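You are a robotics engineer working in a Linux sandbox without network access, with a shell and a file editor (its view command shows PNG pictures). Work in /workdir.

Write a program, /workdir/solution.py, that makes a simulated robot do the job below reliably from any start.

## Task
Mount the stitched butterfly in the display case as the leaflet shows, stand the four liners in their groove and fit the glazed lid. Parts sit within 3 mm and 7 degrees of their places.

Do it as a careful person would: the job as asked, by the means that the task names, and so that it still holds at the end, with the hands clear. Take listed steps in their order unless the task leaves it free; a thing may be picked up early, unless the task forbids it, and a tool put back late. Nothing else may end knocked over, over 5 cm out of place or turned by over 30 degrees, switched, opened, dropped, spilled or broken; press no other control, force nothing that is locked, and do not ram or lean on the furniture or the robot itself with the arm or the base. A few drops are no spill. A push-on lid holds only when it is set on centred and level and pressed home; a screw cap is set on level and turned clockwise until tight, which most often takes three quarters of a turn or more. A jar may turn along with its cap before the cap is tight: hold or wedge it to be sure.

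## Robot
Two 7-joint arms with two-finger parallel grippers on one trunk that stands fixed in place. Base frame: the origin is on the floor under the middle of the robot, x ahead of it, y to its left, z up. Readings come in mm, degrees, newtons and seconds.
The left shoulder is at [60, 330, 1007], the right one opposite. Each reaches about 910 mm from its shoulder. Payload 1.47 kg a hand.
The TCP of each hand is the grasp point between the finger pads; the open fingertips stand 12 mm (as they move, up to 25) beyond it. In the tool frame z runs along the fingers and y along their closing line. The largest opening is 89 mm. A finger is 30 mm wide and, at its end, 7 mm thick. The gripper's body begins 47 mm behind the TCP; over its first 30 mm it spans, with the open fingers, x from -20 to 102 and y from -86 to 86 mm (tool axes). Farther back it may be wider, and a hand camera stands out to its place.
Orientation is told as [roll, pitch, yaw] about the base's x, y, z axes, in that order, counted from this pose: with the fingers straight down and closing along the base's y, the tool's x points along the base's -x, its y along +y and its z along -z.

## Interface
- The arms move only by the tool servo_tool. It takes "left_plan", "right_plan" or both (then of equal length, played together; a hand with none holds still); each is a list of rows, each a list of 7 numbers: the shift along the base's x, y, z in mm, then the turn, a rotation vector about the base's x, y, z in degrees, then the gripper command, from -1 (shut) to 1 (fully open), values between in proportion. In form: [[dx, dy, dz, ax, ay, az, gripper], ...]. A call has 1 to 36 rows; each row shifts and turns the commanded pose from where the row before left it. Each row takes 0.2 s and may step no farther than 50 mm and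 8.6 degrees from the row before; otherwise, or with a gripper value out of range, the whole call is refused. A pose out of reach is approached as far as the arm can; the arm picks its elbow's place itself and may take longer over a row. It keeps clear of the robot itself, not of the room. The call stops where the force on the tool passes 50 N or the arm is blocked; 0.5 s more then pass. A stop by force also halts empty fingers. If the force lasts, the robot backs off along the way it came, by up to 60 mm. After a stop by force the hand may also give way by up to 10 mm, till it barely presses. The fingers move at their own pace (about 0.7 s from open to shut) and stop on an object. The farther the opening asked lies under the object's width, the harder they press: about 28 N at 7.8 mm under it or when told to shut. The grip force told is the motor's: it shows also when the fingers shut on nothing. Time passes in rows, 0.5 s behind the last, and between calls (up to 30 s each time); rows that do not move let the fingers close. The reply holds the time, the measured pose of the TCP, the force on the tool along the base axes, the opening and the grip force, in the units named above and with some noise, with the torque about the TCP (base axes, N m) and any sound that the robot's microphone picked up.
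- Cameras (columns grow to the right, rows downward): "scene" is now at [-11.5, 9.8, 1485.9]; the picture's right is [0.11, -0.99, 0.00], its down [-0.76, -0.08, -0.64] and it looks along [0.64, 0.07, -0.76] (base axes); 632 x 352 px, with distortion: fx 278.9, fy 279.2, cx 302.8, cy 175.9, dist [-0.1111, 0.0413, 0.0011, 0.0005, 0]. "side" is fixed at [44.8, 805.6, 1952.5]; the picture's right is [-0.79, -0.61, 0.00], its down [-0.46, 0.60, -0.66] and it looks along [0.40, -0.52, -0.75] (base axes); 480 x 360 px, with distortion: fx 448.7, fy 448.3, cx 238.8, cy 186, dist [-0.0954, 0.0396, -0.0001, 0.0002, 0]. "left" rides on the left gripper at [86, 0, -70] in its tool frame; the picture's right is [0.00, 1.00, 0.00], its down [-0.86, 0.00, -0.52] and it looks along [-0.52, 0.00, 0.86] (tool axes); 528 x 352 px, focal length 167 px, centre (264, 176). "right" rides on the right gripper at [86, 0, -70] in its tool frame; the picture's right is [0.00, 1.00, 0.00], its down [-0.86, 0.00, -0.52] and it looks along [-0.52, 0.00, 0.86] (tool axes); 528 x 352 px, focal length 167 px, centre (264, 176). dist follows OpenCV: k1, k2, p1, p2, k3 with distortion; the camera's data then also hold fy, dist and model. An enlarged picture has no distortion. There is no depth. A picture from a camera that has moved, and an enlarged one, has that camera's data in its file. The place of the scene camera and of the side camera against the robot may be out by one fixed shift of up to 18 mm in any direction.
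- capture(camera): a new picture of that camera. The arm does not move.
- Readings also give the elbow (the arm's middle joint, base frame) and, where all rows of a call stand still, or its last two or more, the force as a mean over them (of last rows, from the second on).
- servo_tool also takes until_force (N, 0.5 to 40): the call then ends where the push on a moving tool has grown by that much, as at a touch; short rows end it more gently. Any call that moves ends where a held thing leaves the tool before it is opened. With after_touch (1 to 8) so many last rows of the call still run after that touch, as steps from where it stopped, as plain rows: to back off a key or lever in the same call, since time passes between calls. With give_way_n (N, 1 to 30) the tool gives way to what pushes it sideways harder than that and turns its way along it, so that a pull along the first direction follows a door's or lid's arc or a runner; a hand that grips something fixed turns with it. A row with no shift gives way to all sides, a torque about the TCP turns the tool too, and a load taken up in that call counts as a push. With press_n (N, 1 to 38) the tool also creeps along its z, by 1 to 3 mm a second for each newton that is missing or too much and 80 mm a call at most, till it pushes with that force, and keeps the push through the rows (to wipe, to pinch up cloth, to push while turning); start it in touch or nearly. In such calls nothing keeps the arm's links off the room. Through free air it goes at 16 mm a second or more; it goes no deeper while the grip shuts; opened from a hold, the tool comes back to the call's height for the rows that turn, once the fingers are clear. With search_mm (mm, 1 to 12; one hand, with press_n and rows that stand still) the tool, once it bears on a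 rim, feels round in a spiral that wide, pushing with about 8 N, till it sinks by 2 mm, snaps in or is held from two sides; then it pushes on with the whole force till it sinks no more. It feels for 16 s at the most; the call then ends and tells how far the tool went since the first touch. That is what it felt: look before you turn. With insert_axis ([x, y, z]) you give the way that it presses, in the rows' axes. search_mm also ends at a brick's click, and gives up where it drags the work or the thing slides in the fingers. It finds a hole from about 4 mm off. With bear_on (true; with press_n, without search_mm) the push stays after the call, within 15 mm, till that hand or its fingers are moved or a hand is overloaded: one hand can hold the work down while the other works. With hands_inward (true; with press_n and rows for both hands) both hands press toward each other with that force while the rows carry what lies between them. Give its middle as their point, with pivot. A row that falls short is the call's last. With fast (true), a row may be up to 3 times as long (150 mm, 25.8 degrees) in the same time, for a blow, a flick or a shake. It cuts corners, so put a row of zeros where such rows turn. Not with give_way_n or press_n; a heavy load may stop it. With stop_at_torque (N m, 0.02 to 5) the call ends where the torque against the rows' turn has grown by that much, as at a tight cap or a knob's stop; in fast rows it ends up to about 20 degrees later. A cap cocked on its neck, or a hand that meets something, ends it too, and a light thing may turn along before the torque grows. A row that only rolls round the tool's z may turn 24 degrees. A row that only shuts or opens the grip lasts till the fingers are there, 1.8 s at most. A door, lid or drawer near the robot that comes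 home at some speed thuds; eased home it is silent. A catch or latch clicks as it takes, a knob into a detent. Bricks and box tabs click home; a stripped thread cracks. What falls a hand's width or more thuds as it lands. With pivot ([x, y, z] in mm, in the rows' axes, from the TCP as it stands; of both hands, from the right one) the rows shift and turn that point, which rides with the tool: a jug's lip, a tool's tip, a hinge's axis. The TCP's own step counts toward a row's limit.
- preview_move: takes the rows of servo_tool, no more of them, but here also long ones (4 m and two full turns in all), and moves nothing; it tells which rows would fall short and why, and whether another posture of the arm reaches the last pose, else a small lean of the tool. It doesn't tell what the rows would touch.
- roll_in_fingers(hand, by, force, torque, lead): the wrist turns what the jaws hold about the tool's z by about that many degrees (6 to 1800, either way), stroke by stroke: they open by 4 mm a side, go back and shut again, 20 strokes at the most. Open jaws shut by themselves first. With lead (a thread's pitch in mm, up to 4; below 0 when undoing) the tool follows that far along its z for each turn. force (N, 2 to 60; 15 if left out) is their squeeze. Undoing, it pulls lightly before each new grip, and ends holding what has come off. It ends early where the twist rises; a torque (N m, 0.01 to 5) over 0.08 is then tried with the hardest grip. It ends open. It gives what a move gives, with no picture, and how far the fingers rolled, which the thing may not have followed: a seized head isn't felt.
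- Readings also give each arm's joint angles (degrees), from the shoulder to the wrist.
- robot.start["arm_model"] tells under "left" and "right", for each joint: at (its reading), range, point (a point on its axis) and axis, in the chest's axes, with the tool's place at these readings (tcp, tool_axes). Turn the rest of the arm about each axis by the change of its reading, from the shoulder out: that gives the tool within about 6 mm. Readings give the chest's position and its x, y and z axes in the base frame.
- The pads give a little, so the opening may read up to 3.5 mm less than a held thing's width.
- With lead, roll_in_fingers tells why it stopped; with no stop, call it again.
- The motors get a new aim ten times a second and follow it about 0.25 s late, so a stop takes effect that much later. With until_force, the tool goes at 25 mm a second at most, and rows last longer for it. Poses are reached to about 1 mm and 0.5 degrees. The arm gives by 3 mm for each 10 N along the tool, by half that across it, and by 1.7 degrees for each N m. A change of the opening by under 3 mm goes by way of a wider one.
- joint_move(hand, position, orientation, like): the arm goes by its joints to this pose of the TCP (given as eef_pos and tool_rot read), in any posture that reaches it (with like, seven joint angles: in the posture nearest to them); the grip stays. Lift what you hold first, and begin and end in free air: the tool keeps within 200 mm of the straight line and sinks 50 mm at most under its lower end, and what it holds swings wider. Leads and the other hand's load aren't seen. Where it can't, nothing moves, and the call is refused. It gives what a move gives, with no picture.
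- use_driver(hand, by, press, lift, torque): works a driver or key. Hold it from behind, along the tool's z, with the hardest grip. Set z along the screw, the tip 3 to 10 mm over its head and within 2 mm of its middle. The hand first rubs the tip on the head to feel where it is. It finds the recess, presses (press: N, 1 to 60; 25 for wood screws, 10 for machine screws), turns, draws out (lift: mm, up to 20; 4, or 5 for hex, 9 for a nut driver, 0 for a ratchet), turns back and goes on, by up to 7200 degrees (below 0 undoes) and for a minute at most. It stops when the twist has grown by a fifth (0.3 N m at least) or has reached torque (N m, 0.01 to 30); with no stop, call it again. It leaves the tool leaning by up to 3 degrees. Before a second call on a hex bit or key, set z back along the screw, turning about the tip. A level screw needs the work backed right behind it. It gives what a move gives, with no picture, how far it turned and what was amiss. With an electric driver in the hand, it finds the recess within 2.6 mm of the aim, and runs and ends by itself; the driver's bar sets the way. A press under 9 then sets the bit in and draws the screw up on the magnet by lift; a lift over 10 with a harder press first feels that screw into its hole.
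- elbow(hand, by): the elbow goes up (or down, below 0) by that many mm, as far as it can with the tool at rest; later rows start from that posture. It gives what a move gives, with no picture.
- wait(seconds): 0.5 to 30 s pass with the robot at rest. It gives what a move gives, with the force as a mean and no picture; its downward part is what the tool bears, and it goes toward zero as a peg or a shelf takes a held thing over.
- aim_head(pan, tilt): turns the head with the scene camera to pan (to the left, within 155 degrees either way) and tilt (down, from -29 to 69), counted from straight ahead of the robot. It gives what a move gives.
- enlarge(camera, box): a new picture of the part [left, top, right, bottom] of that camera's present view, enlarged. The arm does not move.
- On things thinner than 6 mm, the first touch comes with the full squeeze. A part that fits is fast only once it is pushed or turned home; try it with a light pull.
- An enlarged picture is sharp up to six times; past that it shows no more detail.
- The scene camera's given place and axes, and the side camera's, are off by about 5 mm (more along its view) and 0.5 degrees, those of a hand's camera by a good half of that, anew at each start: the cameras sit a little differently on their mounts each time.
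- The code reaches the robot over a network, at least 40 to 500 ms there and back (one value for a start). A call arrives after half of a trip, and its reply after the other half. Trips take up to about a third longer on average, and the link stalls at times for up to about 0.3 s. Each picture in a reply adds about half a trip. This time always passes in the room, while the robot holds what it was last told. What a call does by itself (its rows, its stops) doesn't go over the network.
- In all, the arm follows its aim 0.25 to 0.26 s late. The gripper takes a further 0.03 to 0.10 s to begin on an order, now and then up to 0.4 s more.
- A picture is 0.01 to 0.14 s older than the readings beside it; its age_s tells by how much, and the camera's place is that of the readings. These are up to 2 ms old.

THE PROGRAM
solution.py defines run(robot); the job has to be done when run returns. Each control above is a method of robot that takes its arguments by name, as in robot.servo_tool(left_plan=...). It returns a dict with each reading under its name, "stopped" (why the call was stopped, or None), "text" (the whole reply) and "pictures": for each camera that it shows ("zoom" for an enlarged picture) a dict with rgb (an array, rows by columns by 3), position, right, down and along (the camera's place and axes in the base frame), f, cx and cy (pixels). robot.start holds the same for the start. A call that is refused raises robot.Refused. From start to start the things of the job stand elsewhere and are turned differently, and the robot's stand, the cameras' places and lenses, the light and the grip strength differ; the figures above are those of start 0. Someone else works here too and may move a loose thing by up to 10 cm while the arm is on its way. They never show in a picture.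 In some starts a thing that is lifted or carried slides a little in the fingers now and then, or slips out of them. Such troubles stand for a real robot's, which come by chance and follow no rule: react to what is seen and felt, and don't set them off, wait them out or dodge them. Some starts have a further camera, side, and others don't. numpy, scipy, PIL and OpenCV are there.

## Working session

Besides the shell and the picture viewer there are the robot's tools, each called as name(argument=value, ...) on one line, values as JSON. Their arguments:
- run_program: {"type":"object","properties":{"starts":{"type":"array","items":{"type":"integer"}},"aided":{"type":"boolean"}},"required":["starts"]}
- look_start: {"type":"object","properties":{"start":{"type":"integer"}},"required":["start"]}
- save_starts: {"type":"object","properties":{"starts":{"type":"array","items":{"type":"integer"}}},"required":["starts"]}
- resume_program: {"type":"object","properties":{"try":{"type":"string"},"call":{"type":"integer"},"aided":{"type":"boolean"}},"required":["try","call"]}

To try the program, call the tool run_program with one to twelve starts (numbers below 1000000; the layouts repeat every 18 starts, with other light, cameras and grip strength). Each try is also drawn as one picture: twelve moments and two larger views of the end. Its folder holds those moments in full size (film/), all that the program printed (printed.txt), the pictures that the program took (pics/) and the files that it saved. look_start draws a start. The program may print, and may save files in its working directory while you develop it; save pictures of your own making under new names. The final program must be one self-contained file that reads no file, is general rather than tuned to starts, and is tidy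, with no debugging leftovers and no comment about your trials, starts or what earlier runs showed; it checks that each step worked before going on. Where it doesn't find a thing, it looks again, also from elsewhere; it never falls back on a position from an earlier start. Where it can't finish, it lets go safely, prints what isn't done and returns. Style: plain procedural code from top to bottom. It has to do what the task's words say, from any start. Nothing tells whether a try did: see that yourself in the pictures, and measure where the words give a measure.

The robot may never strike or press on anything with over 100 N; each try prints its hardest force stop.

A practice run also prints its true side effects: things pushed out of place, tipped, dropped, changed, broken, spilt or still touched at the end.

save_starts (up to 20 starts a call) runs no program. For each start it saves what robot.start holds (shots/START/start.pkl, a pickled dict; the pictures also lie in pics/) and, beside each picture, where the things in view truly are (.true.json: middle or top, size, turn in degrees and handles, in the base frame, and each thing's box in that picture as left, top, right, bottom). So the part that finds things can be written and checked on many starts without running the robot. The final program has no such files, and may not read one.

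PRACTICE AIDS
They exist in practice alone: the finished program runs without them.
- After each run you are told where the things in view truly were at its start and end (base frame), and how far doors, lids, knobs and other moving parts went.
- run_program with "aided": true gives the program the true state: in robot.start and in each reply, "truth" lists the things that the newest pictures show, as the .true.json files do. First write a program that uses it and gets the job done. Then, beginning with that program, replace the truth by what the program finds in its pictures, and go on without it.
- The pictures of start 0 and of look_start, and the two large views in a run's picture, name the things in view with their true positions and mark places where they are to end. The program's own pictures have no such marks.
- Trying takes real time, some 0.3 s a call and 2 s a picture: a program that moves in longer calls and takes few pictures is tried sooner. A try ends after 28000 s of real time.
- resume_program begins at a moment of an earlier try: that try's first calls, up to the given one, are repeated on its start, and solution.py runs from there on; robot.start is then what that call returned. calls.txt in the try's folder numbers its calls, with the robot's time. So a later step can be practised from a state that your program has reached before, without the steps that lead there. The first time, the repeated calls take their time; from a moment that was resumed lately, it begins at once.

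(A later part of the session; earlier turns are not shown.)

```bash
cd /workdir/src; cat 3_wings.py 4_robot.py
```

```text
# ---------------------------------------------------------------- the stitching of the wings

def stitches(pic, face, region):
    """Distinct spots of the stitching, seen on a plane within a polygon: their pixels and their looks."""
    grid = plan_grid(48, 0.2)
    view = np.nan_to_num(plan_view(pic, face, grid)).mean(2)
    view -= cv2.GaussianBlur(view, (0, 0), 8)
    view /= np.sqrt(cv2.GaussianBlur(view ** 2, (0, 0), 12) + 16)
    mask = np.zeros(view.shape, np.uint8)
    cv2.fillConvexPoly(mask, cv2.convexHull(np.int32(region[:, :2] * [5, -5] + 240)), 255)
    spots, looks = cv2.SIFT_create(1500, enable_precise_upscale=True).detectAndCompute(
        np.clip(128 + 45 * view, 0, 255).astype(np.uint8), mask)
    places = (np.array([[*spot.pt, 240] for spot in spots]).reshape(-1, 3) - 240) * [0.2, -0.2, 0]
    return {"places": places, "pixels": project(pic, carry(face, places)), "looks": looks}


def pair_up(first, second):
    """The numbers of the spots that are alike in two sets and agree on one flat surface."""
    if min(len(first["places"]), len(second["places"])) < 12:
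        return [], []
    pairs = np.array([[best.queryIdx, best.trainIdx] for best, rival
                      in cv2.BFMatcher().knnMatch(first["looks"], second["looks"], k=2)
                      if best.distance < 0.82 * rival.distance], int).reshape(-1, 2)
    pairs = pairs[np.unique(second["places"][pairs[:, 1]].round(1), axis=0, return_index=True)[1]]
    if len(pairs) < 12:
        return [], []
    _, agree = cv2.findHomography(first["places"][pairs[:, 0], :2], second["places"][pairs[:, 1], :2], cv2.RANSAC, 0.5)
    return pairs[agree.ravel() > 0].T


def surface(pics, face, region):
    """The plane of a wing's face from two pictures, or None."""
    for _ in range(2):
        first, second = [stitches(pic, face, region) for pic in pics]
        ones, twos = pair_up(first, second)
        if len(ones) < 12:
            return None
        face = nudged(face, solve(lambda change: (
            on_plane(pics[0], first["pixels"][ones], nudged(face, change))
            - on_plane(pics[1], second["pixels"][twos], nudged(face, change)))[:, :2].ravel(), [0, 0, 30, 60, 60, 0], 0.4))
    return face


def read_wing(pic, face, names):
    """Tells which wing lies on this plane, by its eye and the fan of its stitches. Gives its name and pose, or None."""
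    grid = plan_grid(80, 0.2)
    gray = np.nan_to_num(plan_view(pic, face, grid)).min(2)
    radius = norm(plan_grid(6.2, 0.2), axis=2)
    likeness = cv2.matchTemplate(gray[200:-200, 200:-200], np.float32((radius > 2.25) & (radius < 4.7)), cv2.TM_CCOEFF_NORMED)
    spot = np.array(np.unravel_index(likeness.argmax(), likeness.shape)) + 200 + len(radius) // 2
    eye, share = fit([([ring(4.7)], 1, [])], face @ shift(*grid[tuple(spot)]), [pic], [1, 1, 0, 0, 0, 0], 1)
    if likeness.max() < 0.55 or share < 0.6:
        return None
    gray = np.nan_to_num(plan_view(pic, eye, plan_grid(50, 0.2))).mean(2)
    slope = cv2.Scharr(gray, -1, 1, 0) - 1j * cv2.Scharr(gray, -1, 0, 1)
    real, imaginary, power = [cv2.GaussianBlur(part, (0, 0), 4) for part in ((slope ** 2).real, (slope ** 2).imag, np.abs(slope) ** 2)]
    grain = -(real + 1j * imaginary) / (power + 0.05 * np.median(power[150:350, 150:350]) + 100)
    angles, options = np.radians(np.arange(0, 360, 0.2)), []
    for name in names:
        thing = THINGS[name]
        polygon = np.float32(thing["outline"][:, :2])
        points = np.array([point for point in plan_grid(30, 1.5).reshape(-1, 3)
                           if cv2.pointPolygonTest(polygon, tuple(point[:2]), True) > 2 and norm(point - thing["eye"]) > 8])
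        fan = (points - thing["root"]) @ [1, 1j, 0]
        places = np.outer(np.exp(1j * angles), (points - thing["eye"]) @ [1, 1j, 0])
        seen = map_coordinates(grain, [250 - 5 * places.imag, 250 + 5 * places.real], order=1)
        agree = (seen * np.conj(np.outer(np.exp(1j * angles), fan / np.abs(fan)) ** 2)).real.mean(1)
        options.append((agree.max(), name, np.degrees(angles[agree.argmax()])))
    agree, name, angle = max(options)
    thing = THINGS[name]
    return (name, eye @ turn(z=angle) @ shift(*-thing["eye"][:2], -thing["top"])) if agree > 0.58 else None


def learn_wing(name, pose, pic):
    STATE["stitches"][name] = stitches(pic, pose @ shift(z=THINGS[name]["top"]), THINGS[name]["outline"] * 0.93)


def match_misfit(matches, face):
    return np.concatenate([(project(pic, carry(face @ side, places)) - pixels).ravel() * norm(face[:3, 3] - pic["pose"][:3, 3]) / pic["f"]
                           for places, pixels, side, pic in matches])


def follow_wing(name, pose, pics):
    """The pose of a wing whose stitching, the same on both faces, has been learnt; None if no picture shows it near this pose."""
    known, thing = STATE["stitches"][name], THINGS[name]
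    face = pose @ shift(z=thing["top"])
    for region in (ring(45), thing["outline"]):
        matches = []
        for pic in pics:
            side = shift(z=-7.3 if carry(inv(face), pic["pose"][:3, 3])[2] < 0 else 0)
            seen = stitches(pic, face @ side, region)
            ones, twos = pair_up(known, seen)
            if len(ones) >= 12:
                matches.append((known["places"][ones], seen["pixels"][twos], side, pic))
        if not matches:
            return None
        places, pixels, side, pic = max(matches, key=lambda match: len(match[0]))
        _, spins, shifts, _ = cv2.solvePnPGeneric(places, (pixels - pic["centre"]) / pic["f"], np.eye(3), None, flags=cv2.SOLVEPNP_IPPE)
        faces = [face] + [pic["pose"] @ shift(*place.ravel()) @ turn(*np.degrees(spin.ravel())) @ inv(side)
                          for spin, place in zip(spins, shifts) if np.isfinite([spin, place]).all()]
        for noise in (5, 0.2):
            faces = [nudged(face, solve(lambda change: match_misfit(matches, nudged(face, change)), [30] * 6, noise)) for face in faces]
        face = min(faces, key=lambda face: np.abs(match_misfit(matches, face)).mean())
    return face @ shift(z=-thing["top"])


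def match_wing(name, spot, pic):
    """The pose of a learnt wing that lies at any slant near a spot, or None."""
    facing = shift(*spot - pic["pose"][:3, 3]) @ pic["pose"] @ turn(x=180)
    for slant, count in ((0, 1), (45, 4), (180, 1), (135, 4), (65, 7)):
        for angle in np.arange(count) * 180 / count:
            pose = follow_wing(name, facing @ turn(z=angle) @ turn(x=slant) @ shift(z=-THINGS[name]["top"]), [pic])
            if pose is not None:
                return pose
    return None


# ---------------------------------------------------------------- liners that lie loose

def straight_edges(first, second):
    """The ends of the long straight edges just over the table that two pictures may have in common."""
    sights = []
    for pic in (first, second):
        lines = cv2.createLineSegmentDetector(quant=1).detect(np.uint8(pic["gray"]))[0]
        ends = np.zeros((0, 2, 2)) if lines is None else lines.reshape(-1, 2, 2)
        ends = (ends[norm(ends[:, 0] - ends[:, 1], axis=1) > 55] - pic["centre"]) / pic["f"]
        sights.append(np.dstack([ends, np.ones((len(ends), 2))]) @ pic["pose"][:3, :3].T)
    start, base = first["pose"][:3, 3], second["pose"][:3, 3] - first["pose"][:3, 3]
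    for one, two in product(*sights):
        here = start + one * (base @ np.cross(*two) / (one @ np.cross(*two)))[:, None]
        there = start + base - two * (base @ np.cross(*one) / (two @ np.cross(*one)))[:, None]
        ends = np.vstack([here, there])
        ends = ends[np.argsort(ends @ (here[1] - here[0]))]
        overlap = norm(here[1] - here[0]) + norm(there[1] - there[0]) - norm(ends[3] - ends[0])
        if np.abs(ends[:, 2] - STATE["table"] - 38).max() < 42 and overlap > 20:
            yield ends[[0, 3]]


def likeness(name, poses, pic):
    """How much a picture looks like a liner at each of these poses: edges along its outline, and cream within."""
    half = THINGS[name]["length"] / 2
    lines = np.array([np.linspace([-0.9 * half, y, z], [0.9 * half, y, z], 9)
                      for y, z in ((-3, 1), (3, 1), (-3, 36), (3, 36), (0, 9), (0, 18), (0, 28))]
                     + [np.linspace([x, y, 4], [x, y, 33], 9) for x in (-half, half) for y in (-3, 3)])
    pixels = project(pic, np.einsum("nij,lkj->nlki", poses[:, :3, :3], lines) + poses[:, None, None, :3, 3])
    along = pixels[:, :, -1:] - pixels[:, :, :1]
    across = along[..., ::-1] * [1, -1] / norm(along, axis=-1, keepdims=True)
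    steps = np.minimum(contrast(pic, pixels, 2 * across, 0) / 14, 1).mean(2)
    sides = np.take_along_axis(steps, np.argsort((pixels[:, :4, 4] * across[:, :1, 0]).sum(2))[:, [0, 3]], 1)
    cream = map_coordinates(pic["cream"], pixels[:, 4:7].T[::-1], order=1).mean((0, 1))
    return cream * (sides.sum(1) + (steps[:, 7:9].max(1) + steps[:, 9:].max(1)) / 2) / 3


def liner_guesses(name, pics):
    """Poses of a liner that has one of the straight edges in these pictures, with their likeness, the best first."""
    pics = [{**pic, "cream": tint(cv2.GaussianBlur(pic["rgb"], (0, 0), 1), pic, "cream")} for pic in shaded(pics, [0, 0, 1])]
    rolls = np.array([turn(x=roll) @ shift(0, y, -36) for roll in range(0, 360, 10) for y in (-3, 3)])
    guesses = []
    for first, last in [edge for pair in combinations(pics, 2) for edge in straight_edges(*pair)]:
        x, y, z = last - first
        spare = (THINGS[name]["length"] - norm(last - first)) / 2
        edge = shift(*(first + last) / 2) @ turn(z=np.degrees(np.arctan2(y, x))) @ turn(y=-np.degrees(np.arctan2(z, np.hypot(x, y))))
        poses = np.concatenate([edge @ shift(slide) @ rolls for slide in (-spare, 0, spare)])
        poses = poses[(poses @ [0, 0, 18.5, 1])[:, 2] > STATE["table"]]
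        if spare > -3 and len(poses):
            shares = np.mean([likeness(name, poses, pic) for pic in pics], 0)
            guesses.append((poses[shares.argmax()], shares.max()))
    return sorted(guesses, key=lambda guess: -guess[1])

# ---------------------------------------------------------------- moving and looking

SIDE = {"left": 1, "right": -1}
OTHER = {"left": "right", "right": "left"}


class Unfinished(Exception):
    """The job can't be taken further."""


def order(control, **arguments):
    reply = getattr(STATE["robot"], control)(**arguments)
    STATE["read"].update(reply)
    return reply


def hand_pose(hand):
    pose = shift(*STATE["read"][hand + "_eef_pos"])
    pose[:3, :3] = Rotation.from_euler("xyz", STATE["read"][hand + "_tool_rot"], degrees=True).as_matrix()
    return pose @ turn(z=90)


def opening(hand):
    return STATE["read"][hand + "_width"]


def twist(hand, pose):
    """How far the wrist is turned from where its camera stands ahead of it."""
    return wrapped(heading(pose) + 90 + 35 * SIDE[hand]) - 35 * SIDE[hand]


def shoulder(hand):
    return np.array([60, 330 * SIDE[hand], 1007])


def spare_reach(hand, pose):
    flange = carry(pose, [0, 0, 247]) - shoulder(hand)
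    along = flange @ pose[:3, 2]
    return 649 - np.hypot(norm(flange - along * pose[:3, 2]) - 76, along)


def strain(hand, pose):
    """A measure of how awkward a pose is for the arm."""
    turned = abs(twist(hand, pose) + 35 * SIDE[hand])
    return max(0, 25 - spare_reach(hand, pose)) + max(0, turned - 135) + 0.02 * turned


def rows_between(hand, start, goal, step):
    first, last = [np.r_[pose[:3, 3], rotvec(turn(z=-heading(pose)) @ pose), twist(hand, pose) - 90] for pose in (start, goal)]
    if abs(last[6] - first[6]) > 345:
        last[6] = first[6] + wrapped(last[6] - first[6])
    change = last - first
    count = int(np.ceil(max(norm(change[:3]) / step, (norm(change[3:6]) + abs(change[6])) / min(8, step / 2.5), 1)))
    way = [turn(z=between[6]) @ turn(*between[3:6]) for between in np.linspace(first, last, count + 1)]
    return [[*change[:3] / count, *rotvec(after @ inv(before))] for before, after in zip(way, way[1:])]


def move(hand, goals, width=None, step=45, rest=1, **options):
    """Leads the hand through these poses, with its fingers told to this width. Tells whether nothing stopped it."""
    if width is not None:
        STATE["width"][hand] = width
    way = [hand_pose(hand), *goals]
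    rows = [row for start, goal in zip(way, goals) for row in rows_between(hand, start, goal, step)] + [[0] * 6] * rest
    rows = [[*map(float, row), float(np.clip(STATE["width"][hand] / 44.5 - 1, -1, 1))] for row in rows]
    return not any(order("servo_tool", **{hand + "_plan": rows[first:first + 36]}, **options)["stopped"]
                   for first in range(0, len(rows), 36))


def set_fingers(hand, width):
    move(hand, [], width, rest=3)


def rise(hand, by, step=15, **options):
    return move(hand, [shift(z=by) @ hand_pose(hand)], step=step, rest=0, **options)


def travel(hand, goal, width=None, clear=100, step=45):
    """Goes up, across and down, with the TCP at least so high over the table on the way across."""
    start, low = hand_pose(hand), STATE["table"] + clear
    way = [shift(z=low - pose[2, 3]) @ pose for pose in (start, goal) if pose[2, 3] < low - 2]
    move(hand, way * int(norm(goal[:2, 3] - start[:2, 3]) > 8 or norm(offset(start, goal)[3:]) > 8) + [goal], width, step)
    joints = STATE["read"][hand + "_joint angles"]
    if abs(joints[2]) > 30 and joints[1] > 20 and lean(goal) < 30:
        order("elbow", hand=hand, by=150)
    return norm(offset(hand_pose(hand), goal)) < 8


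def settle(hand, goal, points, within):
    """Corrects the hand's pose until these points, given in its frame, are over their places."""
    for _ in range(6):
        error = carry(goal, points) - carry(hand_pose(hand), points)
        if norm(error * [1, 1, 0.4], axis=1).max() < within:
            break
        move(hand, [goal], step=8, rest=2)


def contorted(hand):
    joints = STATE["read"][hand + "_joint angles"]
    return abs(joints[2]) > 90 or abs(joints[4]) > 90 or joints[5] < -5


def park(hand):
    """Takes the arm to its side, in its natural posture."""
    place = shift(360, 440 * SIDE[hand], STATE["table"] + 280) @ turn(z=-90)
    if hand_pose(hand)[2, 3] < STATE["table"] + 140:
        rise(hand, STATE["table"] + 170 - hand_pose(hand)[2, 3], 30)
    for _ in range(2):
        if norm(offset(hand_pose(hand), place)) > 10 or contorted(hand):
            try:
                order("joint_move", hand=hand, position=place[:3, 3].tolist(), orientation=[0, 0, 180], like=[0, -10, 0, 120, 0, 50, 0])
            except STATE["robot"].Refused:
                travel(hand, place)


def make_ready(hand):
    park(OTHER[hand])
    if contorted(hand):
        park(hand)


def arm(hand):
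    """Solids around the hand's body and the forearm."""
    pose, ball = hand_pose(hand), np.vstack([ring(60, 8), ring(60, 8)[:, [2, 0, 1]], ring(60, 8)[:, [1, 2, 0]]])
    wrist = carry(pose, [0, 0, 247])
    return housing(pose) + [np.vstack([wrist + 1.5 * ball, STATE["read"][hand + "_elbow"] + 1.5 * ball])]


def look(camera, points):
    """An enlarged picture of these points."""
    whole = STATE["whole"][camera]
    given = hand_pose(camera) @ STATE["wrist"][camera] if camera in SIDE else whole["given"]
    size = np.array(whole["gray"].shape[::-1])
    pixels = np.clip(project({**whole, "pose": nudged(given, STATE["mount"][camera])}, points), 0, size)
    extent = size * np.clip((np.ptp(pixels, axis=0) / size).max(), 0.17, 0.95)
    corner = np.clip((pixels.min(0) + pixels.max(0) - extent) / 2, 0, size - extent)
    frame = [int(value) for value in (*corner, *(corner + extent))]
    pic = read_picture(order("enlarge", camera=camera, box=frame)["pictures"]["zoom"], camera)
    if camera in SIDE:
        pic["hand"] = pic["given"] @ inv(STATE["wrist"][camera])
        pic["blockers"] = gripper(pic["hand"], opening(camera))
    else:
        pic["blockers"] = [solid for hand in SIDE for solid in gripper(hand_pose(hand), opening(hand)) + arm(hand)]
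    return pic


def look_at(camera, name, pose):
    points = corners(name, pose)
    return look(camera, 1.25 * points - 0.25 * points.mean(0))


def look_down(hand, target, radius, height, ahead=0, tilt=18, swing=0):
    """A picture of a spot from the hand's camera, placed so high over it and so far beyond it."""
    pose = turn(z=swing - 90) @ turn(x=tilt)
    pose[:3, 3] = target + carry(turn(z=swing - 90), [0, ahead, height]) - (pose @ STATE["wrist"][hand])[:3, 3]
    while spare_reach(hand, pose) < 15:
        pose[:2, 3] += 0.01 * (shoulder(hand) - pose[:3, 3])[:2]
    make_ready(hand)
    travel(hand, pose, 89)
    return look(hand, target + ring(radius))
```

```bash
cd /workdir/src; cat 5_find.py 6_hold.py
```

```text
# ---------------------------------------------------------------- finding things

FLAT = [10, 10, 0, 0, 0, 8]


def stored_liners():
    return [name for name in LINERS if name not in STATE["at"]]


def outlines(name):
    """What shows of a thing as it now is: shapes with their tones and the solids that cover them."""
    shape = THINGS[name]["shape"]
    if name == "case":
        return [(shape, -1, [solid for part in STATE["mounted"] for solid in solids(part, THINGS[part]["seat"])])]
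    if name == "block":
        return [(shape, -1, [carry(THINGS[part]["stand"], slab(THINGS[part]["length"], 12, 0, 38)) for part in stored_liners()])]
    if name == "body":
        return [(shape[:4], -1, shape[4:]), (shape[4:], 0, shape[:4])]
    return [(shape, 0 if name in LINERS else -1, [])]


def follow(name, pose, pics, spread, reach=4):
    """A thing's exact pose from pictures that show it near this pose, or None."""
    if name in WINGS:
        return follow_wing(name, pose, pics)
    pose, share = fit(outlines(name), pose, shaded(pics, [1, 0, 0]) if name == "body" else pics, spread, reach)
    return pose if share > (0.42 if name == "case" else 0.52) else None


def follow_liner(name, pose, pic):
    """The exact pose of a liner that stands level in line with the hand's camera, or None."""
    slides = np.arange(-10, 10, 0.1)
    end = np.sign(carry(inv(pose), pic["pose"][:3, 3])[0]) * THINGS[name]["length"] / 2
    upper, lower = [project(pic, carry(pose, [[[end + slide, y, z] for y in (-1.5, 0, 1.5)] for slide in slides])) for z in (36, 1)]
    edges = [upper, np.where(lower[..., 1:] < upper[..., 1:], lower, upper)]
    steps = sum(np.sqrt(contrast(pic, pixels, np.array([0, -1.2]), 1).mean(1)) for pixels in edges)
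    pose, share = fit([([THINGS[name]["strip"]], 1, [])], pose @ shift(slides[steps.argmax()]), [pic], [0, 1, 0, 0, 0, 0.3], 2.5)
    return pose if share > 0.5 and steps.max() > 5 else None


def survey():
    """A picture of the whole work place, with the arms out of the way."""
    for hand in SIDE:
        park(hand)
    STATE["survey"] = look("scene", box((380, 850), (-600, 600), [STATE["table"]]))


def rough_places(name, expected):
    """Where a large thing may be: where it was last seen, else what looks like it in a survey."""
    if name in STATE["at"]:
        yield STATE["at"][name]
    for attempt in range(2):
        if attempt or name in STATE["at"]:
            survey()
        found = sightings(name, STATE["survey"], (620, 0), 620)
        yield from sorted(found[:3], key=lambda pose: norm(pose[:2, 3] - expected[:2]))


def is_other(name, pose):
    """Tells whether a pose is just where another thing of the same colour is known to be."""
    return any(norm(middle(other, STATE["at"][other]) - middle(name, pose)) < 15 for other in STATE["at"]
               if other != name and THINGS[other].get("pattern", "-")[0] == THINGS[name]["pattern"][0])


def find_large(name, hand, expected):
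    """Finds the case, the lid, the board or the liner block on the table."""
    for guess in rough_places(name, expected):
        pic = look_down(hand, carry(guess, [0, 0, 20]), 170, 250, -20)
        for rough in sightings(name, pic, guess[:3, 3], 130)[:2]:
            spread = FLAT if hand in STATE["calibrated"] else [10, 10, 3, 0, 0, 8]
            pose, _ = best_fit(fit(outlines(name), rough @ turn(z=angle), [pic], spread, 16)
                               for angle in ((0, 180) if name == "case" and name not in STATE["at"] else (0,)))
            pose, share = best_fit(fit(outlines(name), pose @ shift(y=aside), [pic], spread, 4) for aside in (0, -8, 8))
            if share > 0.68 and abs(pose[2, 3] - STATE["table"]) < 15 and not is_other(name, pose):
                STATE["at"][name] = pose
                return pose
    raise Unfinished("the " + name + " isn't to be seen")


def sight_in(camera, name, pics, spread):
    """Works out how a camera really sits, from its pictures of one thing. Tells whether they agree."""
    pose, mount = upright(STATE["at"][name], STATE["table"]), STATE["mount"][camera]

    def placed(change):
        return [{**pic, "pose": nudged(pic["given"], mount + change)} for pic in pics]

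    for reach in (10, 6, 4, 2.5, 1.5, 1, 1):
        marks = [edge_marks(*outlines(name)[0], pose, pic, reach) for pic in placed(0)]
        change = solve(lambda change: np.concatenate([edge_misfit(m, nudged(pose, change[6:]), pic) for m, pic
                                                      in zip(marks, placed(change[:6]))]), [5] * 3 + [0.5] * 3 + spread, reach / 5)
        mount, pose = mount + change[:6], nudged(pose, change[6:])
    if min(fit(outlines(name), pose, [pic], [0.01] * 6, 1)[1] for pic in placed(0)) < 0.55:
        return False
    STATE["mount"][camera], STATE["at"][name] = mount, pose
    STATE["calibrated"].append(camera)
    return True


def calibrate(hand, name):
    """Looks at a thing from several sides to learn how the hand's camera sits."""
    for _ in range(3):
        spot = carry(STATE["at"][name], [0, 0, PAD])
        views = ((140, 250, 20, 10, 60), (110, 150, 30, 0, 0), (130, 190, 0, 12, -60), (130, 170, -70, 40, -120))
        pics = [look_down(hand, spot, *view, swing * SIDE[hand]) for *view, swing in views]
        if sight_in(hand, name, pics, [5, 5, 0, 0, 0, 3]):
            return
        find_large(name, hand, spot)
    raise Unfinished("the " + hand + " camera's pictures don't agree")


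def calibrate_head():
    for _ in range(3):
        park("left")
        case = STATE["at"]["case"]
        pic = look("scene", case[:3, 3] + ring(170))
        for rough in sightings("case", pic, case[:3, 3], 50)[:1]:
            STATE["mount"]["scene"] = offset(pic["given"], shift(*case[:2, 3] - rough[:2, 3]) @ pic["pose"])
            if sight_in("scene", "case", [pic], [0] * 6):
                return
        STATE["mount"]["scene"] = np.zeros(6)
        find_large("case", "left", case[:3, 3])
    raise Unfinished("the head camera doesn't show the case")


def two_views(hand, target):
    swing = np.degrees(np.arctan2(*(target - shoulder(hand))[1::-1]))
    return [look_down(hand, target, 52, 160, ahead, tilt, swing) for ahead, tilt in ((-10, 14), (75, 4))]


def identify_wing(names, guess):
    """Takes a close look at what may be one of these wings and learns its stitching. Gives its name and pose, or None."""
    face = guess @ shift(z=THINGS[names[0]]["top"] + 3)
    pics = two_views("left", face[:3, 3])
    face = surface(pics, face, ring(22))
    found = read_wing(pics[0], face, names) if face is not None else None
    if found:
        learn_wing(*found, pics[0])
    return found


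def recognise_wing(name, guess):
    """Looks from all sides at what may be a learnt wing. Gives its name and pose, or None."""
    spot = carry(guess, [0, 0, 22])
    pics = [look_down("left", spot, 50, 140, 110, 0, swing) for swing in (90, 0, -90, -180)]
    for pic in pics:
        pose = match_wing(name, spot, pic)
        pose = pose if pose is None else follow_wing(name, pose, pics)
        if pose is not None:
            return name, pose
    return None


def raised(pose, height, pic):
    """A pose moved along its line of sight to this height over the table."""
    sight = pose[:3, 3] - pic["pose"][:3, 3]
    return shift(*sight * (STATE["table"] + height - pose[2, 3]) / sight[2]) @ pose


def identify_body(guess, wide):
    """Takes a close look at what may be the body, standing or lying. Gives its name and pose, or None."""
    axis = guess @ shift(z=THINGS["body"]["pattern"][4])
    pics = shaded(two_views("left", raised(axis, 22, wide)[:3, 3]), [1, 0, 0])
    spindle_only = [(THINGS["body"]["shape"][:3], -1, [])]
    pose, _ = best_fit(fit(spindle_only, raised(axis, height, wide) @ turn(z=angle) @ shift(0, 2.5, -28), pics, [5, 5, 5, 8, 0, 8], 10)
                       for angle in (90, -90) for height in (6, 20, 36))
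    pose, share = best_fit(fit(outlines("body"), pose @ shift(z=28) @ turn(y=roll) @ shift(z=-28), pics, [2, 2, 2, 3, 8, 3], 2.5)
                           for roll in range(-180, 180, 15))
    if lean(pose) < 6:
        pose, share = fit(outlines("body"), upright(pose @ shift(z=28)) @ shift(z=-28), pics, [5, 5, 6, 0, 0, 10], 2.5)
    return ("body", pose) if share > 0.6 else None


def search_places(name):
    """Where to look for a part: where it was last, on its way from where it came, and around the case."""
    case, places = STATE["at"]["case"], []
    if name in STATE["at"]:
        last, first = STATE["at"][name][:3, 3], STATE["home"][name][:3, 3]
        places = [last + (first - last) * min(1, back / (norm(first - last) + 1)) for back in (50, 170)]
    places += [carry(case, [x, y, 0]) for x, y in ((-250, 0), (-130, -50), (-250, 120), (0, 0), (-380, -40), (150, 0))]
    return [np.r_[place[:2], STATE["table"] + 20] for place in places]


def find_part(names):
    """Looks from several places for one of these parts of the butterfly, and notes its pose."""
    refused = []
    for number, place in enumerate(search_places(names[0])):
        pic = look_down("left", place, 190, 300, 0)
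        for guess in sorted(sightings(names[0], pic, place, 200)[:3], key=lambda pose: norm(pose[:3, 3] - place)):
            if is_other(names[0], guess) or sum(norm(guess[:3, 3] - spot) < 15 for spot in refused) > 1:
                continue
            found = (identify_body(guess, pic) if names == ["body"] else recognise_wing(names[0], guess)
                     if names[0] in STATE["stitches"] else identify_wing(names, guess))
            if found:
                STATE["at"][found[0]] = found[1]
                STATE["home"].setdefault(*found)
                return
            refused.append(guess[:3, 3])
    raise Unfinished("the " + names[0] + " isn't to be seen")


def known_liners(but):
    """The solids of the liners that stand in the block or in the case."""
    poses = {name: STATE["at"]["block"] @ THINGS[name]["stand"] for name in stored_liners()}
    poses.update({name: STATE["at"]["case"] @ THINGS[name]["seat"] for name in LINERS if name in STATE["mounted"]})
    return [corners(name, pose) for name, pose in poses.items() if name != but]


def three_views(place, radius):
    hand = "left" if place[1] > 60 else "right"
    return [look_down(hand, place, radius, 220, *view) for view in ((-30, 20, 0), (70, 4, 0), (70, 4, -70 * SIDE[hand]))]


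def find_loose_liner(name):
    length, others = THINGS[name]["length"], known_liners(name)
    for place in search_places(name):
        pics, results, tried = three_views(place, 145), [], []
        for pose, score in liner_guesses(name, pics):
            centre = middle(name, pose)
            if len(tried) > 4 or score < 0.7:
                break
            if all(norm(centre - spot) > 6 for spot in tried) and all(gap(centre[None], other) > 4 for other in others):
                tried.append(centre)
                pose = pose @ shift(z=37) @ turn(x=180) if pose[2, 2] < 0 else pose
                upper = box((-length / 2, length / 2), [3 * np.sign(pose[2, 1])], (1, 36)) if lean(pose) > 50 else THINGS[name]["strip"]
                pose, share = fit([([slab(length, 6, 0.3, 36.7)], 0, []), ([upper], 0, [])], pose,
                                  shaded(pics, [-0.7, 0, 1.7]), [5] * 6, 2.5)
                results.append((pose, (share + score) / 2))
        if results and best_fit(results)[1] > 0.74:
            return best_fit(results)[0]
    raise Unfinished("the " + name + " isn't to be seen")


def find_loose_lid():
    for place in search_places("lid"):
        pics = three_views(place, 180)
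        results = [fit(outlines("lid"), raised(guess @ shift(z=16), height, pics[0]) @ shift(z=-16), pics, [10, 10, 10, 6, 6, 8], 16)
                   for guess in sightings("lid", pics[0], place, 150)[:2] + [upright(STATE["at"]["case"])] for height in (20, 35, 50)]
        results = [(pose, share) for pose, share in results if share > 0.55 and not is_other("lid", pose)]
        if results:
            return best_fit(results)[0]
    raise Unfinished("the lid isn't to be seen")


def find(name):
    """Notes where a part is now."""
    at = STATE["at"]
    if name in stored_liners():
        at[name] = STATE["home"][name] = find_large("block", "right", at["block"][:3, 3]) @ THINGS[name]["stand"]
    elif name in LINERS:
        at[name] = find_loose_liner(name)
    elif name == "lid" and name not in STATE["home"]:
        STATE["home"][name] = find_large("lid", "right", at["lid"][:3, 3])
    elif name == "lid":
        at[name] = find_loose_lid()
    else:
        find_part([name])


# ---------------------------------------------------------------- taking hold; a grip is a hand's pose in a thing's frame and a width

def holding(tips, width):
    """The hand's pose whose fingertips lie at this pose when they hold something so wide."""
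    return tips @ shift(z=finger_length(width))


def both_ways(tips, width):
    return [(holding(tips, width) @ turn(z=angle), width) for angle in (0, 180)]


def easiest(hands, grips, poses):
    """Of these hands and grips, the pair that suits all of a thing's poses best."""
    return min(product(hands, grips), key=lambda pair: sum(strain(pair[0], pose @ pair[1][0]) for pose in poses))


def close_on(hand, goal, width):
    """Leads the open fingers straight in to a pose and shuts them. Tells whether they hold something so wide."""
    if move(hand, [goal], step=4, until_force=5) and norm(offset(hand_pose(hand), goal)[:3]) > 1.3:
        move(hand, [goal], step=2, until_force=4)
    if norm(offset(hand_pose(hand), goal)[:3]) < 3.5:
        set_fingers(hand, width - 9)
        if -3.5 < opening(hand) - width < 7.8:
            return True
        set_fingers(hand, width + 10)
    move(hand, [hand_pose(hand) @ shift(z=30)], step=10, rest=0)
    return False


def held_at(hand, pose, grip):
    """Where a thing from this pose lies in a hand's frame, now that the fingers have centred it."""
    return shift(0, *(inv(hand_pose(hand)) @ pose @ grip)[1:3, 3]) @ inv(grip)


def take_hold(name, hand, grip, width, usual=True):
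    """Closes the hand on a thing, after a last look at it if it stands as usual. Tells whether it holds it."""
    pose = STATE["at"][name]
    make_ready(hand)
    if not travel(hand, pose @ grip @ shift(z=20 if usual else 55), width + (13 if usual else 9)):
        park(hand)
        return False
    if usual:
        pose = follow(name, pose, [look_at(hand, name, pose)], [10, 5, 0, 5, 0, 4] if name in LINERS else FLAT, 6)
        if pose is None:
            return False
        STATE["at"][name] = pose
    settle(hand, pose @ grip @ shift(z=16 if usual else 25), [[0, 0, -25]], 1.2)
    return close_on(hand, pose @ grip, width)


def grasps(hand):
    move(hand, [], rest=1)
    return opening(hand) > max(STATE["width"][hand], 0) + 2.5


def skin(solid):
    """Points along the edges of a convex solid."""
    edges = {tuple(sorted(pair)) for face in ConvexHull(solid).simplices for pair in combinations(face, 2)}
    return np.vstack([np.linspace(solid[one], solid[two], int(norm(solid[one] - solid[two]) / 1.5) + 2) for one, two in edges])


def pinches(name):
    """The places where fingers from above get a hold on a thing as it lies: a cost, the tips' frame and the width."""
    pose, found = STATE["at"][name], []
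    points = np.unique(np.vstack([skin(solid) for solid in THINGS[name]["shape"]]).round(1), axis=0)
    floor = max(carry(pose, points)[:, 2].min(), STATE["table"]) + 1.3
    closings = [turn(y=90)] + [turn(z=angle) for angle in range(0, 180, 15 if name in WINGS else 90)]
    frames = [closing @ turn(x=pitch) for closing in closings for pitch in range(0, 360, 15)]
    frames += [turn(*-rotvec(pose)) @ turn(z=angle) for angle in range(0, 180, 10) if name not in LINERS]
    for frame in [frame for frame in frames if lean(pose @ frame) < 40]:
        x, y, z = carry(inv(frame), points).T
        centre, height = middle(name, inv(frame)), (pose @ frame)[2]
        for across in np.arange(y.min() - 10, y.max() + 10, 8 if name in LINERS else 3):
            between = np.abs(y - across) < 16
            lowest = (box((x[between].min() - 11, x[between].max() + 11), (across - 16, across + 16), [0]) @ height[:3]).min() + height[3]
            for tip in {max(z[between].max() - depth, (floor - lowest) / height[2]) for depth in (4.7, 7, 11, 16, 23, 33)}:
                within = np.minimum(16 - np.abs(y - across), z - tip)
                if within.max() < 2.5:
                    continue
                low, high = x[within > -1.5].min(), x[within > -1.5].max()
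                sides = [np.c_[y, z, within][(within > 2.5) & (np.abs(x - end) < 0.7)] for end in (low, high)]
                if high - low > 70 or min(map(len, sides)) == 0:
                    continue
                skew = norm(sides[0][:, None, :2] - sides[1][:, :2], axis=2).min() / (high - low + 1)
                firm = min(min(side[:, 2].max(), 6) + 0.25 * min(norm(np.ptp(side[:, :2], axis=0)), 12) for side in sides)
                if skew < 0.45:
                    found.append((9 - firm + 12 * skew + abs(across - centre[1]) / 25, frame @ shift((low + high) / 2, across, tip), high - low))
    return found


def surroundings(name):
    """The solids of all that stands around a thing."""
    at = STATE["at"]
    around = [carry(at["case"], slab(190, 160, 0, PAD))] + known_liners(name)
    return around + [solid for other in at if other != name and other not in LINERS for solid in solids(other, at[other])]


def hand_solids(pose, width):
    return gripper(pose, width + 9) + gripper(pose, width)[:2] + housing(pose)


def relays(name, first):
    """The series of grips by which a thing can go from hand to hand, from this grip to its usual one."""
    thing = THINGS[name]
    for between, last in product([[]] + [[grip] for grip in both_ways(*thing["heel"])], both_ways(thing["grip"], thing["width"])):
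        series = [first, *between, last]
        if all(crowding(hand_solids(*one), hand_solids(*two), 2) + crowding(housing(one[0]), housing(two[0]), 25) == 0
               for one, two in zip(series, series[1:])):
            yield series


def meeting(giver, own, other):
    """Where a thing is handed over between these two poses of the hands in its frame: how awkward that is, and its pose."""
    level, options = np.eye(4), []
    level[:3, :3] = Rotation.align_vectors([0, SIDE[giver], 0], own[:3, 2] - other[:3, 2])[0].as_matrix()
    for spin in range(0, 360, 10):
        pose = shift(STATE["edge"] + 115, 0, STATE["table"] + 180) @ turn(y=spin) @ level @ shift(*-carry(other, [0, 0, -25]))
        options.append((sum(2 * abs(hand[0, 2]) + hand[0, 2] + 8 * max(0, -hand[2, 2]) + (1 - hand[0, 1]) ** 2
                            for hand in (pose @ own, pose @ other)), pose))
    return min(options, key=lambda option: option[0])


def plan_pick(name):
    """The hand that picks up a thing which doesn't stand as usual, and the grips that lead to the one for mounting it.
    They end in None where the thing first has to be laid somewhere else."""
    thing, pose, around = THINGS[name], STATE["at"][name], surroundings(name)
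    seat, options, plans = STATE["at"]["case"] @ thing["seat"], [], []
    for cost, tips, width in [(-2, thing["grip"], thing["width"])] + (pinches(name) if "heel" in thing else []):
        for grip in both_ways(tips, width):
            hand = pose @ grip[0]
            spare = np.vstack(hand_solids(hand, width))[:, 2].min() - STATE["table"]
            if spare > 0.5 and lean(hand) < 42:
                again = sum(norm(offset(grip[0], earlier)) < 12 for earlier in STATE["tried"].get(name, []))
                options.append((cost + (lean(hand) / 20) ** 2 + max(0, 2.5 - spare) + 4 * again, tips is thing["grip"], grip))
    for cost, usual, grip in sorted(options, key=lambda option: option[0]):
        if plans and cost + 4 * (not usual) > min(plan[0] for plan in plans):
            continue
        fingers = hand_solids(pose @ grip[0], grip[1])
        if crowding(fingers, around, 0.5):
            continue
        cost += 1.5 * crowding(fingers, around, 2.5)
        plans += [(cost + 30 + strain(hand, pose @ grip[0]) / 3, hand, [grip, None]) for hand in SIDE]
        for series, hand in product([[grip]] if usual else list(relays(name, grip)), SIDE):
            last = hand if len(series) % 2 else OTHER[hand]
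            effort = strain(hand, pose @ grip[0]) + strain(last, seat @ series[-1][0]) + 3 * (last != thing["hand"])
            passing = sum(2 + meeting(giver, one[0], two[0])[0] for giver, one, two in zip((hand, OTHER[hand]), series, series[1:]))
            plans.append((cost + passing + effort / 3, hand, series))
    if not plans:
        raise Unfinished("the " + name + " lies where the fingers can't get hold of it")
    return min(plans, key=lambda plan: plan[0])[1:]


def hand_over(name, giver, own, grip, width):
    """Passes a thing that one hand holds at the pose own to the other hand. Gives its pose in that hand's frame, or None."""
    taker = OTHER[giver]
    pose = meeting(giver, own, grip)[1]
    if contorted(giver) and lean(hand_pose(giver)) < 45:
        park(giver)
    travel(giver, pose @ own, clear=150, step=25)
    pose = hand_pose(giver) @ inv(own)
    if not grasps(giver) or not travel(taker, pose @ grip @ shift(z=80), width + 9):
        return None
    for _ in range(3):
        move(taker, [pose @ grip @ shift(z=30)], width + 9, step=12)
        pics = [look_at(hand, name, pose) for hand in SIDE]
        seen = follow(name, pose, without(pics, [solid for pic in pics for solid in pic["blockers"]]), [2, 2, 2, 3, 3, 3], 2.5)
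        STATE["at"][name] = pose = pose if seen is None else seen
        settle(taker, pose @ grip @ shift(z=24), [[0, 0, -25]], 1)
        if close_on(taker, pose @ grip, width):
            held = held_at(taker, pose, grip)
            set_fingers(giver, opening(giver) + 10)
            move(giver, [hand_pose(giver) @ shift(z=30), hand_pose(giver) @ shift(z=100)], step=15)
            return held
        if not grasps(giver):
            break
    move(taker, [hand_pose(taker) @ shift(z=70)], step=15)
    return None


def pick_up(name):
    """Lifts a part and gets it into its usual grip. Gives the hand and the part's pose in its frame, or None twice."""
    thing, pose = THINGS[name], STATE["at"][name]
    usual = lean(pose) < 12 and name not in STATE["tried"]
    if usual:
        hand, *series = easiest([thing["hand"]], both_ways(thing["grip"], thing["width"]), [pose, STATE["at"]["case"] @ thing["seat"]])
    else:
        hand, series = plan_pick(name)
    if not take_hold(name, hand, *series[0], usual):
        STATE["tried"].setdefault(name, []).append(series[0][0])
        if usual and name in LINERS:
            del STATE["at"][name]
        return None, None
    held = held_at(hand, STATE["at"][name], series[0][0])
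    move(hand, [hand_pose(hand) @ shift(z=14)], step=3, rest=0)
    if not usual:
        rise(hand, 50)
    for grip in series[1:]:
        passed = hand_over(name, hand, inv(held), *grip) if grip and grasps(hand) else None
        if passed is None:
            STATE["tried"].setdefault(name, []).append(series[0][0])
            park(OTHER[hand])
            set_down(name, hand, held)
            return None, None
        hand, held = OTHER[hand], passed
    if len(series) > 1:
        park(OTHER[hand])
        travel(hand, upright(hand_pose(hand)), step=25)
        make_ready(hand)
    return hand, held


def set_down(name, hand, held):
    """Lays what a hand may still hold back where it came from, and opens the hand."""
    if grasps(hand):
        travel(hand, upright(hand_pose(hand)), step=25)
        home = STATE["home"][name]
        goal = home @ inv(held)
        if lean(goal) > 40 or strain(hand, goal) > 25:
            goal = upright(hand_pose(hand))
            goal = shift(*middle(name, home) - middle(name, goal @ held)) @ goal
        goal = shift(z=STATE["table"] + 50 - corners(name, goal @ held)[:, 2].min()) @ goal
        travel(hand, goal, clear=goal[2, 3] - STATE["table"], step=20)
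        rise(hand, -52, 4, until_force=4)
    STATE["at"][name] = hand_pose(hand) @ held
    STATE["tried"].setdefault(name, [])
    set_fingers(hand, opening(hand) + 8)
    move(hand, [hand_pose(hand) @ shift(z=45)], step=8, rest=0)
```

```bash
cd /workdir/src; cat 7_job.py
```

```text
# ---------------------------------------------------------------- making room

def feel(hand, spot, force, within):
    """Lowers the shut fingers onto a spot, given as a pose. Gives how much higher they met something, or None."""
    goal = holding(spot, 0)
    travel(hand, shift(z=within + 2) @ goal, 0, clear=goal[2, 3] + within + 2 - STATE["table"])
    if move(hand, [shift(z=-within - force / 2) @ goal], step=2, until_force=force):
        return None
    return hand_pose(hand)[2, 3] + 0.3 - goal[2, 3]


def measure_table():
    """Learns the table's height by touching the lid."""
    for _ in range(3):
        lid = find_large("lid", "right", np.array([STATE["edge"] + 150, -350]))
        spots = [lid @ shift(0, side * 75.5, THINGS["lid"]["top"]) @ turn(z=angle) for side in (-1, 1) for angle in (0, 180)]
        higher = feel("right", min(spots, key=lambda spot: strain("right", spot)), 4, 12)
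        rise("right", 40)
        if higher is not None and abs(higher) < 10:
            STATE["table"] = lid[2, 3] + higher
            return
    raise Unfinished("the lid isn't to be felt")


def near(pose, goal, within):
    return norm(pose[:2, 3] - goal[:2, 3]) < within and abs(wrapped(heading(pose) - heading(goal), 180)) < within / 2


def slide(name, hands, grips, way):
    """Drags a thing along the table through these poses, and looks whether it got there."""
    for _ in range(5):
        pose = STATE["at"][name]
        if near(pose, way[-1], 10):
            return
        goals = [goal @ turn(z=180 * round((heading(pose) - heading(goal)) / 180)) for goal in way]
        hand, (grip, width) = easiest(hands, grips, [pose, goals[-1]])
        if take_hold(name, hand, grip, width):
            pose = STATE["at"][name]
            held = inv(hand_pose(hand)) @ pose
            move(hand, [upright(goal, pose[2, 3]) @ inv(held) for goal in goals], step=5, until_force=15)
            STATE["at"][name] = pose = upright(hand_pose(hand) @ held, pose[2, 3])
            set_fingers(hand, width + 8)
            rise(hand, 45)
            pose = follow(name, pose, [look_at(hand, name, pose)], FLAT, 6)
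            if pose is not None:
                STATE["at"][name] = pose
                continue
        find_large(name, hand, STATE["at"][name][:3, 3])
    raise Unfinished("the " + name + " can't be slid")


def wall_grips(height, angles, width=10):
    """Grips on the walls of the case or the lid; the angle 0 stands for the front wall."""
    return [grip for angle in angles for along in (-50, 0, 50) for grip in both_ways(
        turn(z=angle) @ shift(along, width / 2 - (95 if angle % 180 else 80), height) @ turn(z=90), width)]


def work_place(case, block):
    """A place for the case, nearer to the robot, where the hands reach all of it."""
    place = shift(-45, min(0, block[1, 3] - case[1, 3]) - 8) @ case
    while place[0, 3] > STATE["edge"] + 98 and min(
            spare_reach(thing["hand"], holding(place @ thing["seat"] @ thing["grip"], thing["width"]))
            for thing in THINGS.values() if "seat" in thing) < 40:
        place = shift(-5) @ place
    return place


def fetch_case(hands):
    place = STATE["place"]
    grips = wall_grips(22, [0], 16.5 if "near liner" in STATE["mounted"] else 10)
    slide("case", hands, grips, [shift(STATE["at"]["case"][0, 3] - place[0, 3] - 10) @ place, place])


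def make_room():
    """Slides the lid and the liner block to the right and draws the case forward."""
    survey()
    STATE["edge"] = front_edge(STATE["survey"])
    measure_table()
    calibrate("right", "lid")
    case = find_large("case", "right", np.array([STATE["edge"] + 280, 0]))
    block = find_large("block", "right", carry(case, [0, -170, 0]))
    lid = STATE["at"]["lid"]
    STATE["home"], STATE["place"] = {"case": case, "block": block}, work_place(case, block)
    nearer = min(0, corners("case", case)[:, 0].min() - corners("block", block)[:, 0].max() - 14)
    aside = shift(nearer, corners("case", STATE["place"])[:, 1].min() - corners("block", block)[:, 1].max() - 25) @ block
    room = corners("block", aside)[:, 1].min() - corners("lid", lid)[:, 1].max()
    slide("lid", ["right"], wall_grips(19, (0, 90, 180, 270), 9), [shift(min(0, STATE["edge"] + 125 - lid[0, 3]), min(0, room - 30)) @ lid])
    slide("block", ["right"], both_ways(shift(0, -18, 30) @ turn(z=90), 6), [shift(nearer) @ block, aside])
    fetch_case(["right"])
    calibrate("left", "case")
    calibrate_head()


def find_parts():
    """Finds the board and the parts of the butterfly, and learns the wings' stitching."""
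    find_large("board", "left", carry(STATE["at"]["case"], [-250, 0, 0]))
    for group in (WINGS[:2], WINGS[:2], WINGS[2:], WINGS[2:], ["body"]):
        find_part([name for name in group if name not in STATE["at"]])


# ---------------------------------------------------------------- mounting

def watch(name, hand, pose, spread):
    """Looks at a thing at the case, and at the case, and notes where they are. Tells whether both were seen."""
    case = STATE["at"]["case"]
    head = [look("scene", carry(case, ring(135) + [0, 0, 30]))] if name == "lid" else []
    if spread == "liner":
        pose = follow_liner(name, pose, look_at(hand, name, pose))
    elif spread:
        pose = follow(name, pose, [look_at(hand, name, pose)] + head, spread, 2.5 if name in LINERS else 10)
    if pose is None:
        return False
    STATE["at"][name] = pose
    case = follow("case", case, without([look_at(hand, "case", case)] + head, solids(name, pose)), FLAT, 6)
    if case is None:
        return False
    STATE["at"]["case"] = case
    return True


def hover(name, hand, held, spot):
    """Brings the held thing over a spot in the case. Gives its pose in the hand's frame, or None if it or the case is lost."""
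    for _ in range(4):
        travel(hand, shift(z=8) @ STATE["at"]["case"] @ spot @ inv(held), clear=50 - held[2, 3], step=20)
        spread = [6] * 6 if THINGS[name]["kind"] in ("wing", "lid") else None
        if not grasps(hand) or not watch(name, hand, hand_pose(hand) @ held, spread):
            return None
        held = inv(hand_pose(hand)) @ STATE["at"][name]
        if np.abs(offset(shift(z=8) @ STATE["at"]["case"] @ spot, STATE["at"][name])).max() < 3.5:
            return held
    return None


def gauge(name, hand, held, spot):
    """Stands the held thing on a level spot in the case, which shows how it sits in the fingers."""
    held = hover(name, hand, held, spot)
    if held is None:
        return None
    settle(hand, shift(z=8) @ STATE["at"]["case"] @ spot @ inv(held), [held[:3, 3]], 1)
    if rise(hand, -20, 2, until_force=8) or not grasps(hand):
        return None
    pose = upright(hand_pose(hand) @ held, STATE["table"] + spot[2, 3])
    if not watch(name, hand, pose, "liner" if name in LINERS else None):
        return None
    held = inv(hand_pose(hand)) @ STATE["at"][name]
    rise(hand, THINGS[name]["rim"] - spot[2, 3] + 3)
    return held


def insert_liner(name, hand, held, attempt):
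    """Dips one end of a liner into the case and up against the wall there, then the other end, and lowers it along its own wall."""
    seat, half, rim = THINGS[name]["seat"], THINGS[name]["length"] / 2, THINGS[name]["rim"]
    slant, outward = np.degrees(3.5 / half), np.sign(np.r_[seat[:2, 3], 0])
    way = [STATE["at"]["case"] @ shift(*out * outward) @ upright(seat, height) @ shift(half + along) @ turn(y=dip) @ shift(-half) @ inv(held)
           for along, out, height, dip in ((-2.5, -1.5, rim + 2, slant), (-2.5, -1.5, rim - 4, slant), (1.6, -1.5, rim - 4, slant),
                                           (1.6, -1.5, rim - 4, 0), (1.2, -1.5, PAD + 4, 0), (1.2, 0.7, PAD + 3, 0))]
    settle(hand, way[0], carry(held, THINGS[name]["foot"]), 0.9)
    return move(hand, way[1:], step=2, until_force=5 + attempt) and sink(name, hand, held, 0)


def insert_part(name, hand, held, attempt):
    """Lowers a part of the butterfly or the lid straight into its seat, and feels for the seat if it stops short."""
    thing, short = THINGS[name], 3 if name == "body" else 0
    above = STATE["at"]["case"] @ upright(thing["seat"], thing["rim"] + 2) @ inv(held)
    settle(hand, above, carry(held, thing["foot"]), 0.4 if thing["rim"] == PAD else 0.6)
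    if not sink(name, hand, held, short):
        move(hand, [], rest=5, press_n=12, search_mm=2 + attempt)
    return over_seat(name, hand, held) < short + 2.5


def over_seat(name, hand, held):
    return hand_pose(hand)[2, 3] - (STATE["at"]["case"] @ THINGS[name]["seat"] @ inv(held))[2, 3]


def sink(name, hand, held, short):
    """Pushes the held thing down until it is so far short of its seat. Tells whether it got there."""
    rise(hand, 1.5 * short - 4 - over_seat(name, hand, held), 1.5, until_force=20)
    return over_seat(name, hand, held) < short + 2.5


def insert(name, hand, held):
    """Brings the held thing into its seat. Tells whether it went in."""
    seat, rim = THINGS[name]["seat"], THINGS[name]["rim"]
    for attempt in range(4):
        if name in LINERS:
            held = gauge(name, hand, held, shift(*8.25 * np.sign(seat[:2, 3])) @ upright(seat, WALL))
        elif name == "body":
            held = gauge(name, hand, held, shift(0, -13, PAD))
        else:
            held = hover(name, hand, held, upright(seat, rim))
        if held is None:
            return False
        if (insert_liner if name in LINERS else insert_part)(name, hand, held, attempt):
            return True
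        rise(hand, rim - seat[2, 3] + 8 - over_seat(name, hand, held))
    return False


def press_home(name, hand):
    """Presses on a thing's top with shut fingers. Tells whether the top is at the right height."""
    thing, heights = THINGS[name], []
    for x, y in ((0, 75.5), (-90.5, 0), (90.5, 0), (0, -75.5)) if name == "lid" else ((0, 0),):
        spot = upright(hand_pose(hand))
        spot[:3, 3] = carry(STATE["at"]["case"] @ thing["seat"], [x, y, thing["top"]])
        heights.append(feel(hand, spot, 15, 9))
    rise(hand, 35)
    return all(higher is not None and abs(higher) < 2 for higher in heights)


def in_place(name):
    error = offset(STATE["at"]["case"] @ THINGS[name]["seat"], STATE["at"][name])
    return norm(error[:3]) < 2.5 and norm(error[3:]) < 5


def is_seated(name, hand):
    """Looks whether a thing that was let go sits in its place."""
    spread = {"liner": [0, 2, 0, 0, 0, 2], "body": [3, 3, 0, 0, 3, 3]}.get(THINGS[name]["kind"], [3] * 6)
    return all(watch(name, hand, STATE["at"]["case"] @ THINGS[name]["seat"], free) for free in (None, spread)) and in_place(name)


def mount(name):
    """Puts a part into its place in the case."""
    thing = THINGS[name]
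    for attempt in range(7):
        if attempt or name not in STATE["home"]:
            find(name)
        if in_place(name):
            break
        hand, held = pick_up(name)
        if held is None:
            continue
        if insert(name, hand, held):
            STATE["at"][name] = hand_pose(hand) @ held
            STATE["tried"].setdefault(name, [])
            set_fingers(hand, thing["width"] + 5)
            rise(hand, 35, 7)
            if (name in WINGS and is_seated(name, hand)) or (press_home(name, hand) and is_seated(name, hand)):
                break
        else:
            rise(hand, 20)
            set_down(name, hand, held)
            find_large("case", hand, STATE["place"][:3, 3])
            if not near(STATE["at"]["case"], STATE["place"], 25):
                fetch_case(SIDE)
    else:
        raise Unfinished("the " + name + " doesn't go in")
    STATE["mounted"].append(name)


def push(name, tips, goal):
    """Pushes a thing along the table with two spread fingers, whose tips touch it at this pose in its frame."""
    pose, grip = STATE["at"][name], holding(tips, 70)
    travel("right", pose @ grip @ shift(0, -8, 70), 70)
    if move("right", [pose @ grip @ shift(0, -8, 0)], step=5, until_force=8):
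        move("right", [pose @ grip, upright(goal, pose[2, 3]) @ grip], step=5, until_force=20)
        STATE["at"][name] = upright(hand_pose("right") @ inv(grip), pose[2, 3])
    move("right", [hand_pose("right") @ shift(0, -8, 0), hand_pose("right") @ shift(0, -8, 70)], step=15)


def put_back():
    """Pushes the case and the liner block back to where they stood: first to the left, then away from the robot."""
    for name, depth, height in (("case", 80, 19), ("block", 66, 4)):
        home = STATE["home"][name]
        for _ in range(4):
            pose = find_large(name, "right", STATE["at"][name][:3, 3])
            right, ahead = offset(home, pose)[:2]
            if right > 12:
                push(name, shift(95 + 16, 0, height) @ turn(z=90), home @ shift(y=ahead))
            elif ahead < -12:
                push(name, shift(0, -depth - 16, 5), home @ shift(right))
            else:
                break
    park("right")


def begin(robot):
    STATE.update(robot=robot, read=dict(robot.start), table=740.0, calibrated=[], at={}, mounted=[], stitches={}, tried={},
                 mount={camera: np.zeros(6) for camera in ("left", "right", "scene")}, width={hand: 89 for hand in SIDE})
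    STATE["whole"] = {hand: read_picture(robot.start["pictures"][hand], hand) for hand in SIDE}
    STATE["wrist"] = {hand: inv(hand_pose(hand)) @ STATE["whole"][hand]["given"] for hand in SIDE}
    order("aim_head", pan=0, tilt=50)
    STATE["whole"]["scene"] = read_picture(order("capture", camera="scene")["pictures"]["scene"], "scene")


def let_go():
    """Lowers whatever a hand still holds onto what lies below it, and takes both hands away."""
    for hand in SIDE:
        if grasps(hand):
            rise(hand, STATE["table"] + 25 - hand_pose(hand)[2, 3], 5, until_force=4)
            set_fingers(hand, opening(hand) + 10)
        park(hand)


def run(robot):
    begin(robot)
    try:
        make_room()
        find_parts()
        for name in PARTS:
            mount(name)
        put_back()
    except (Unfinished, robot.Refused) as reason:
        let_go()
        print("Stopped, because", reason)
        print("Not mounted:", ", ".join(name for name in PARTS if name not in STATE["mounted"]) or "nothing")
```

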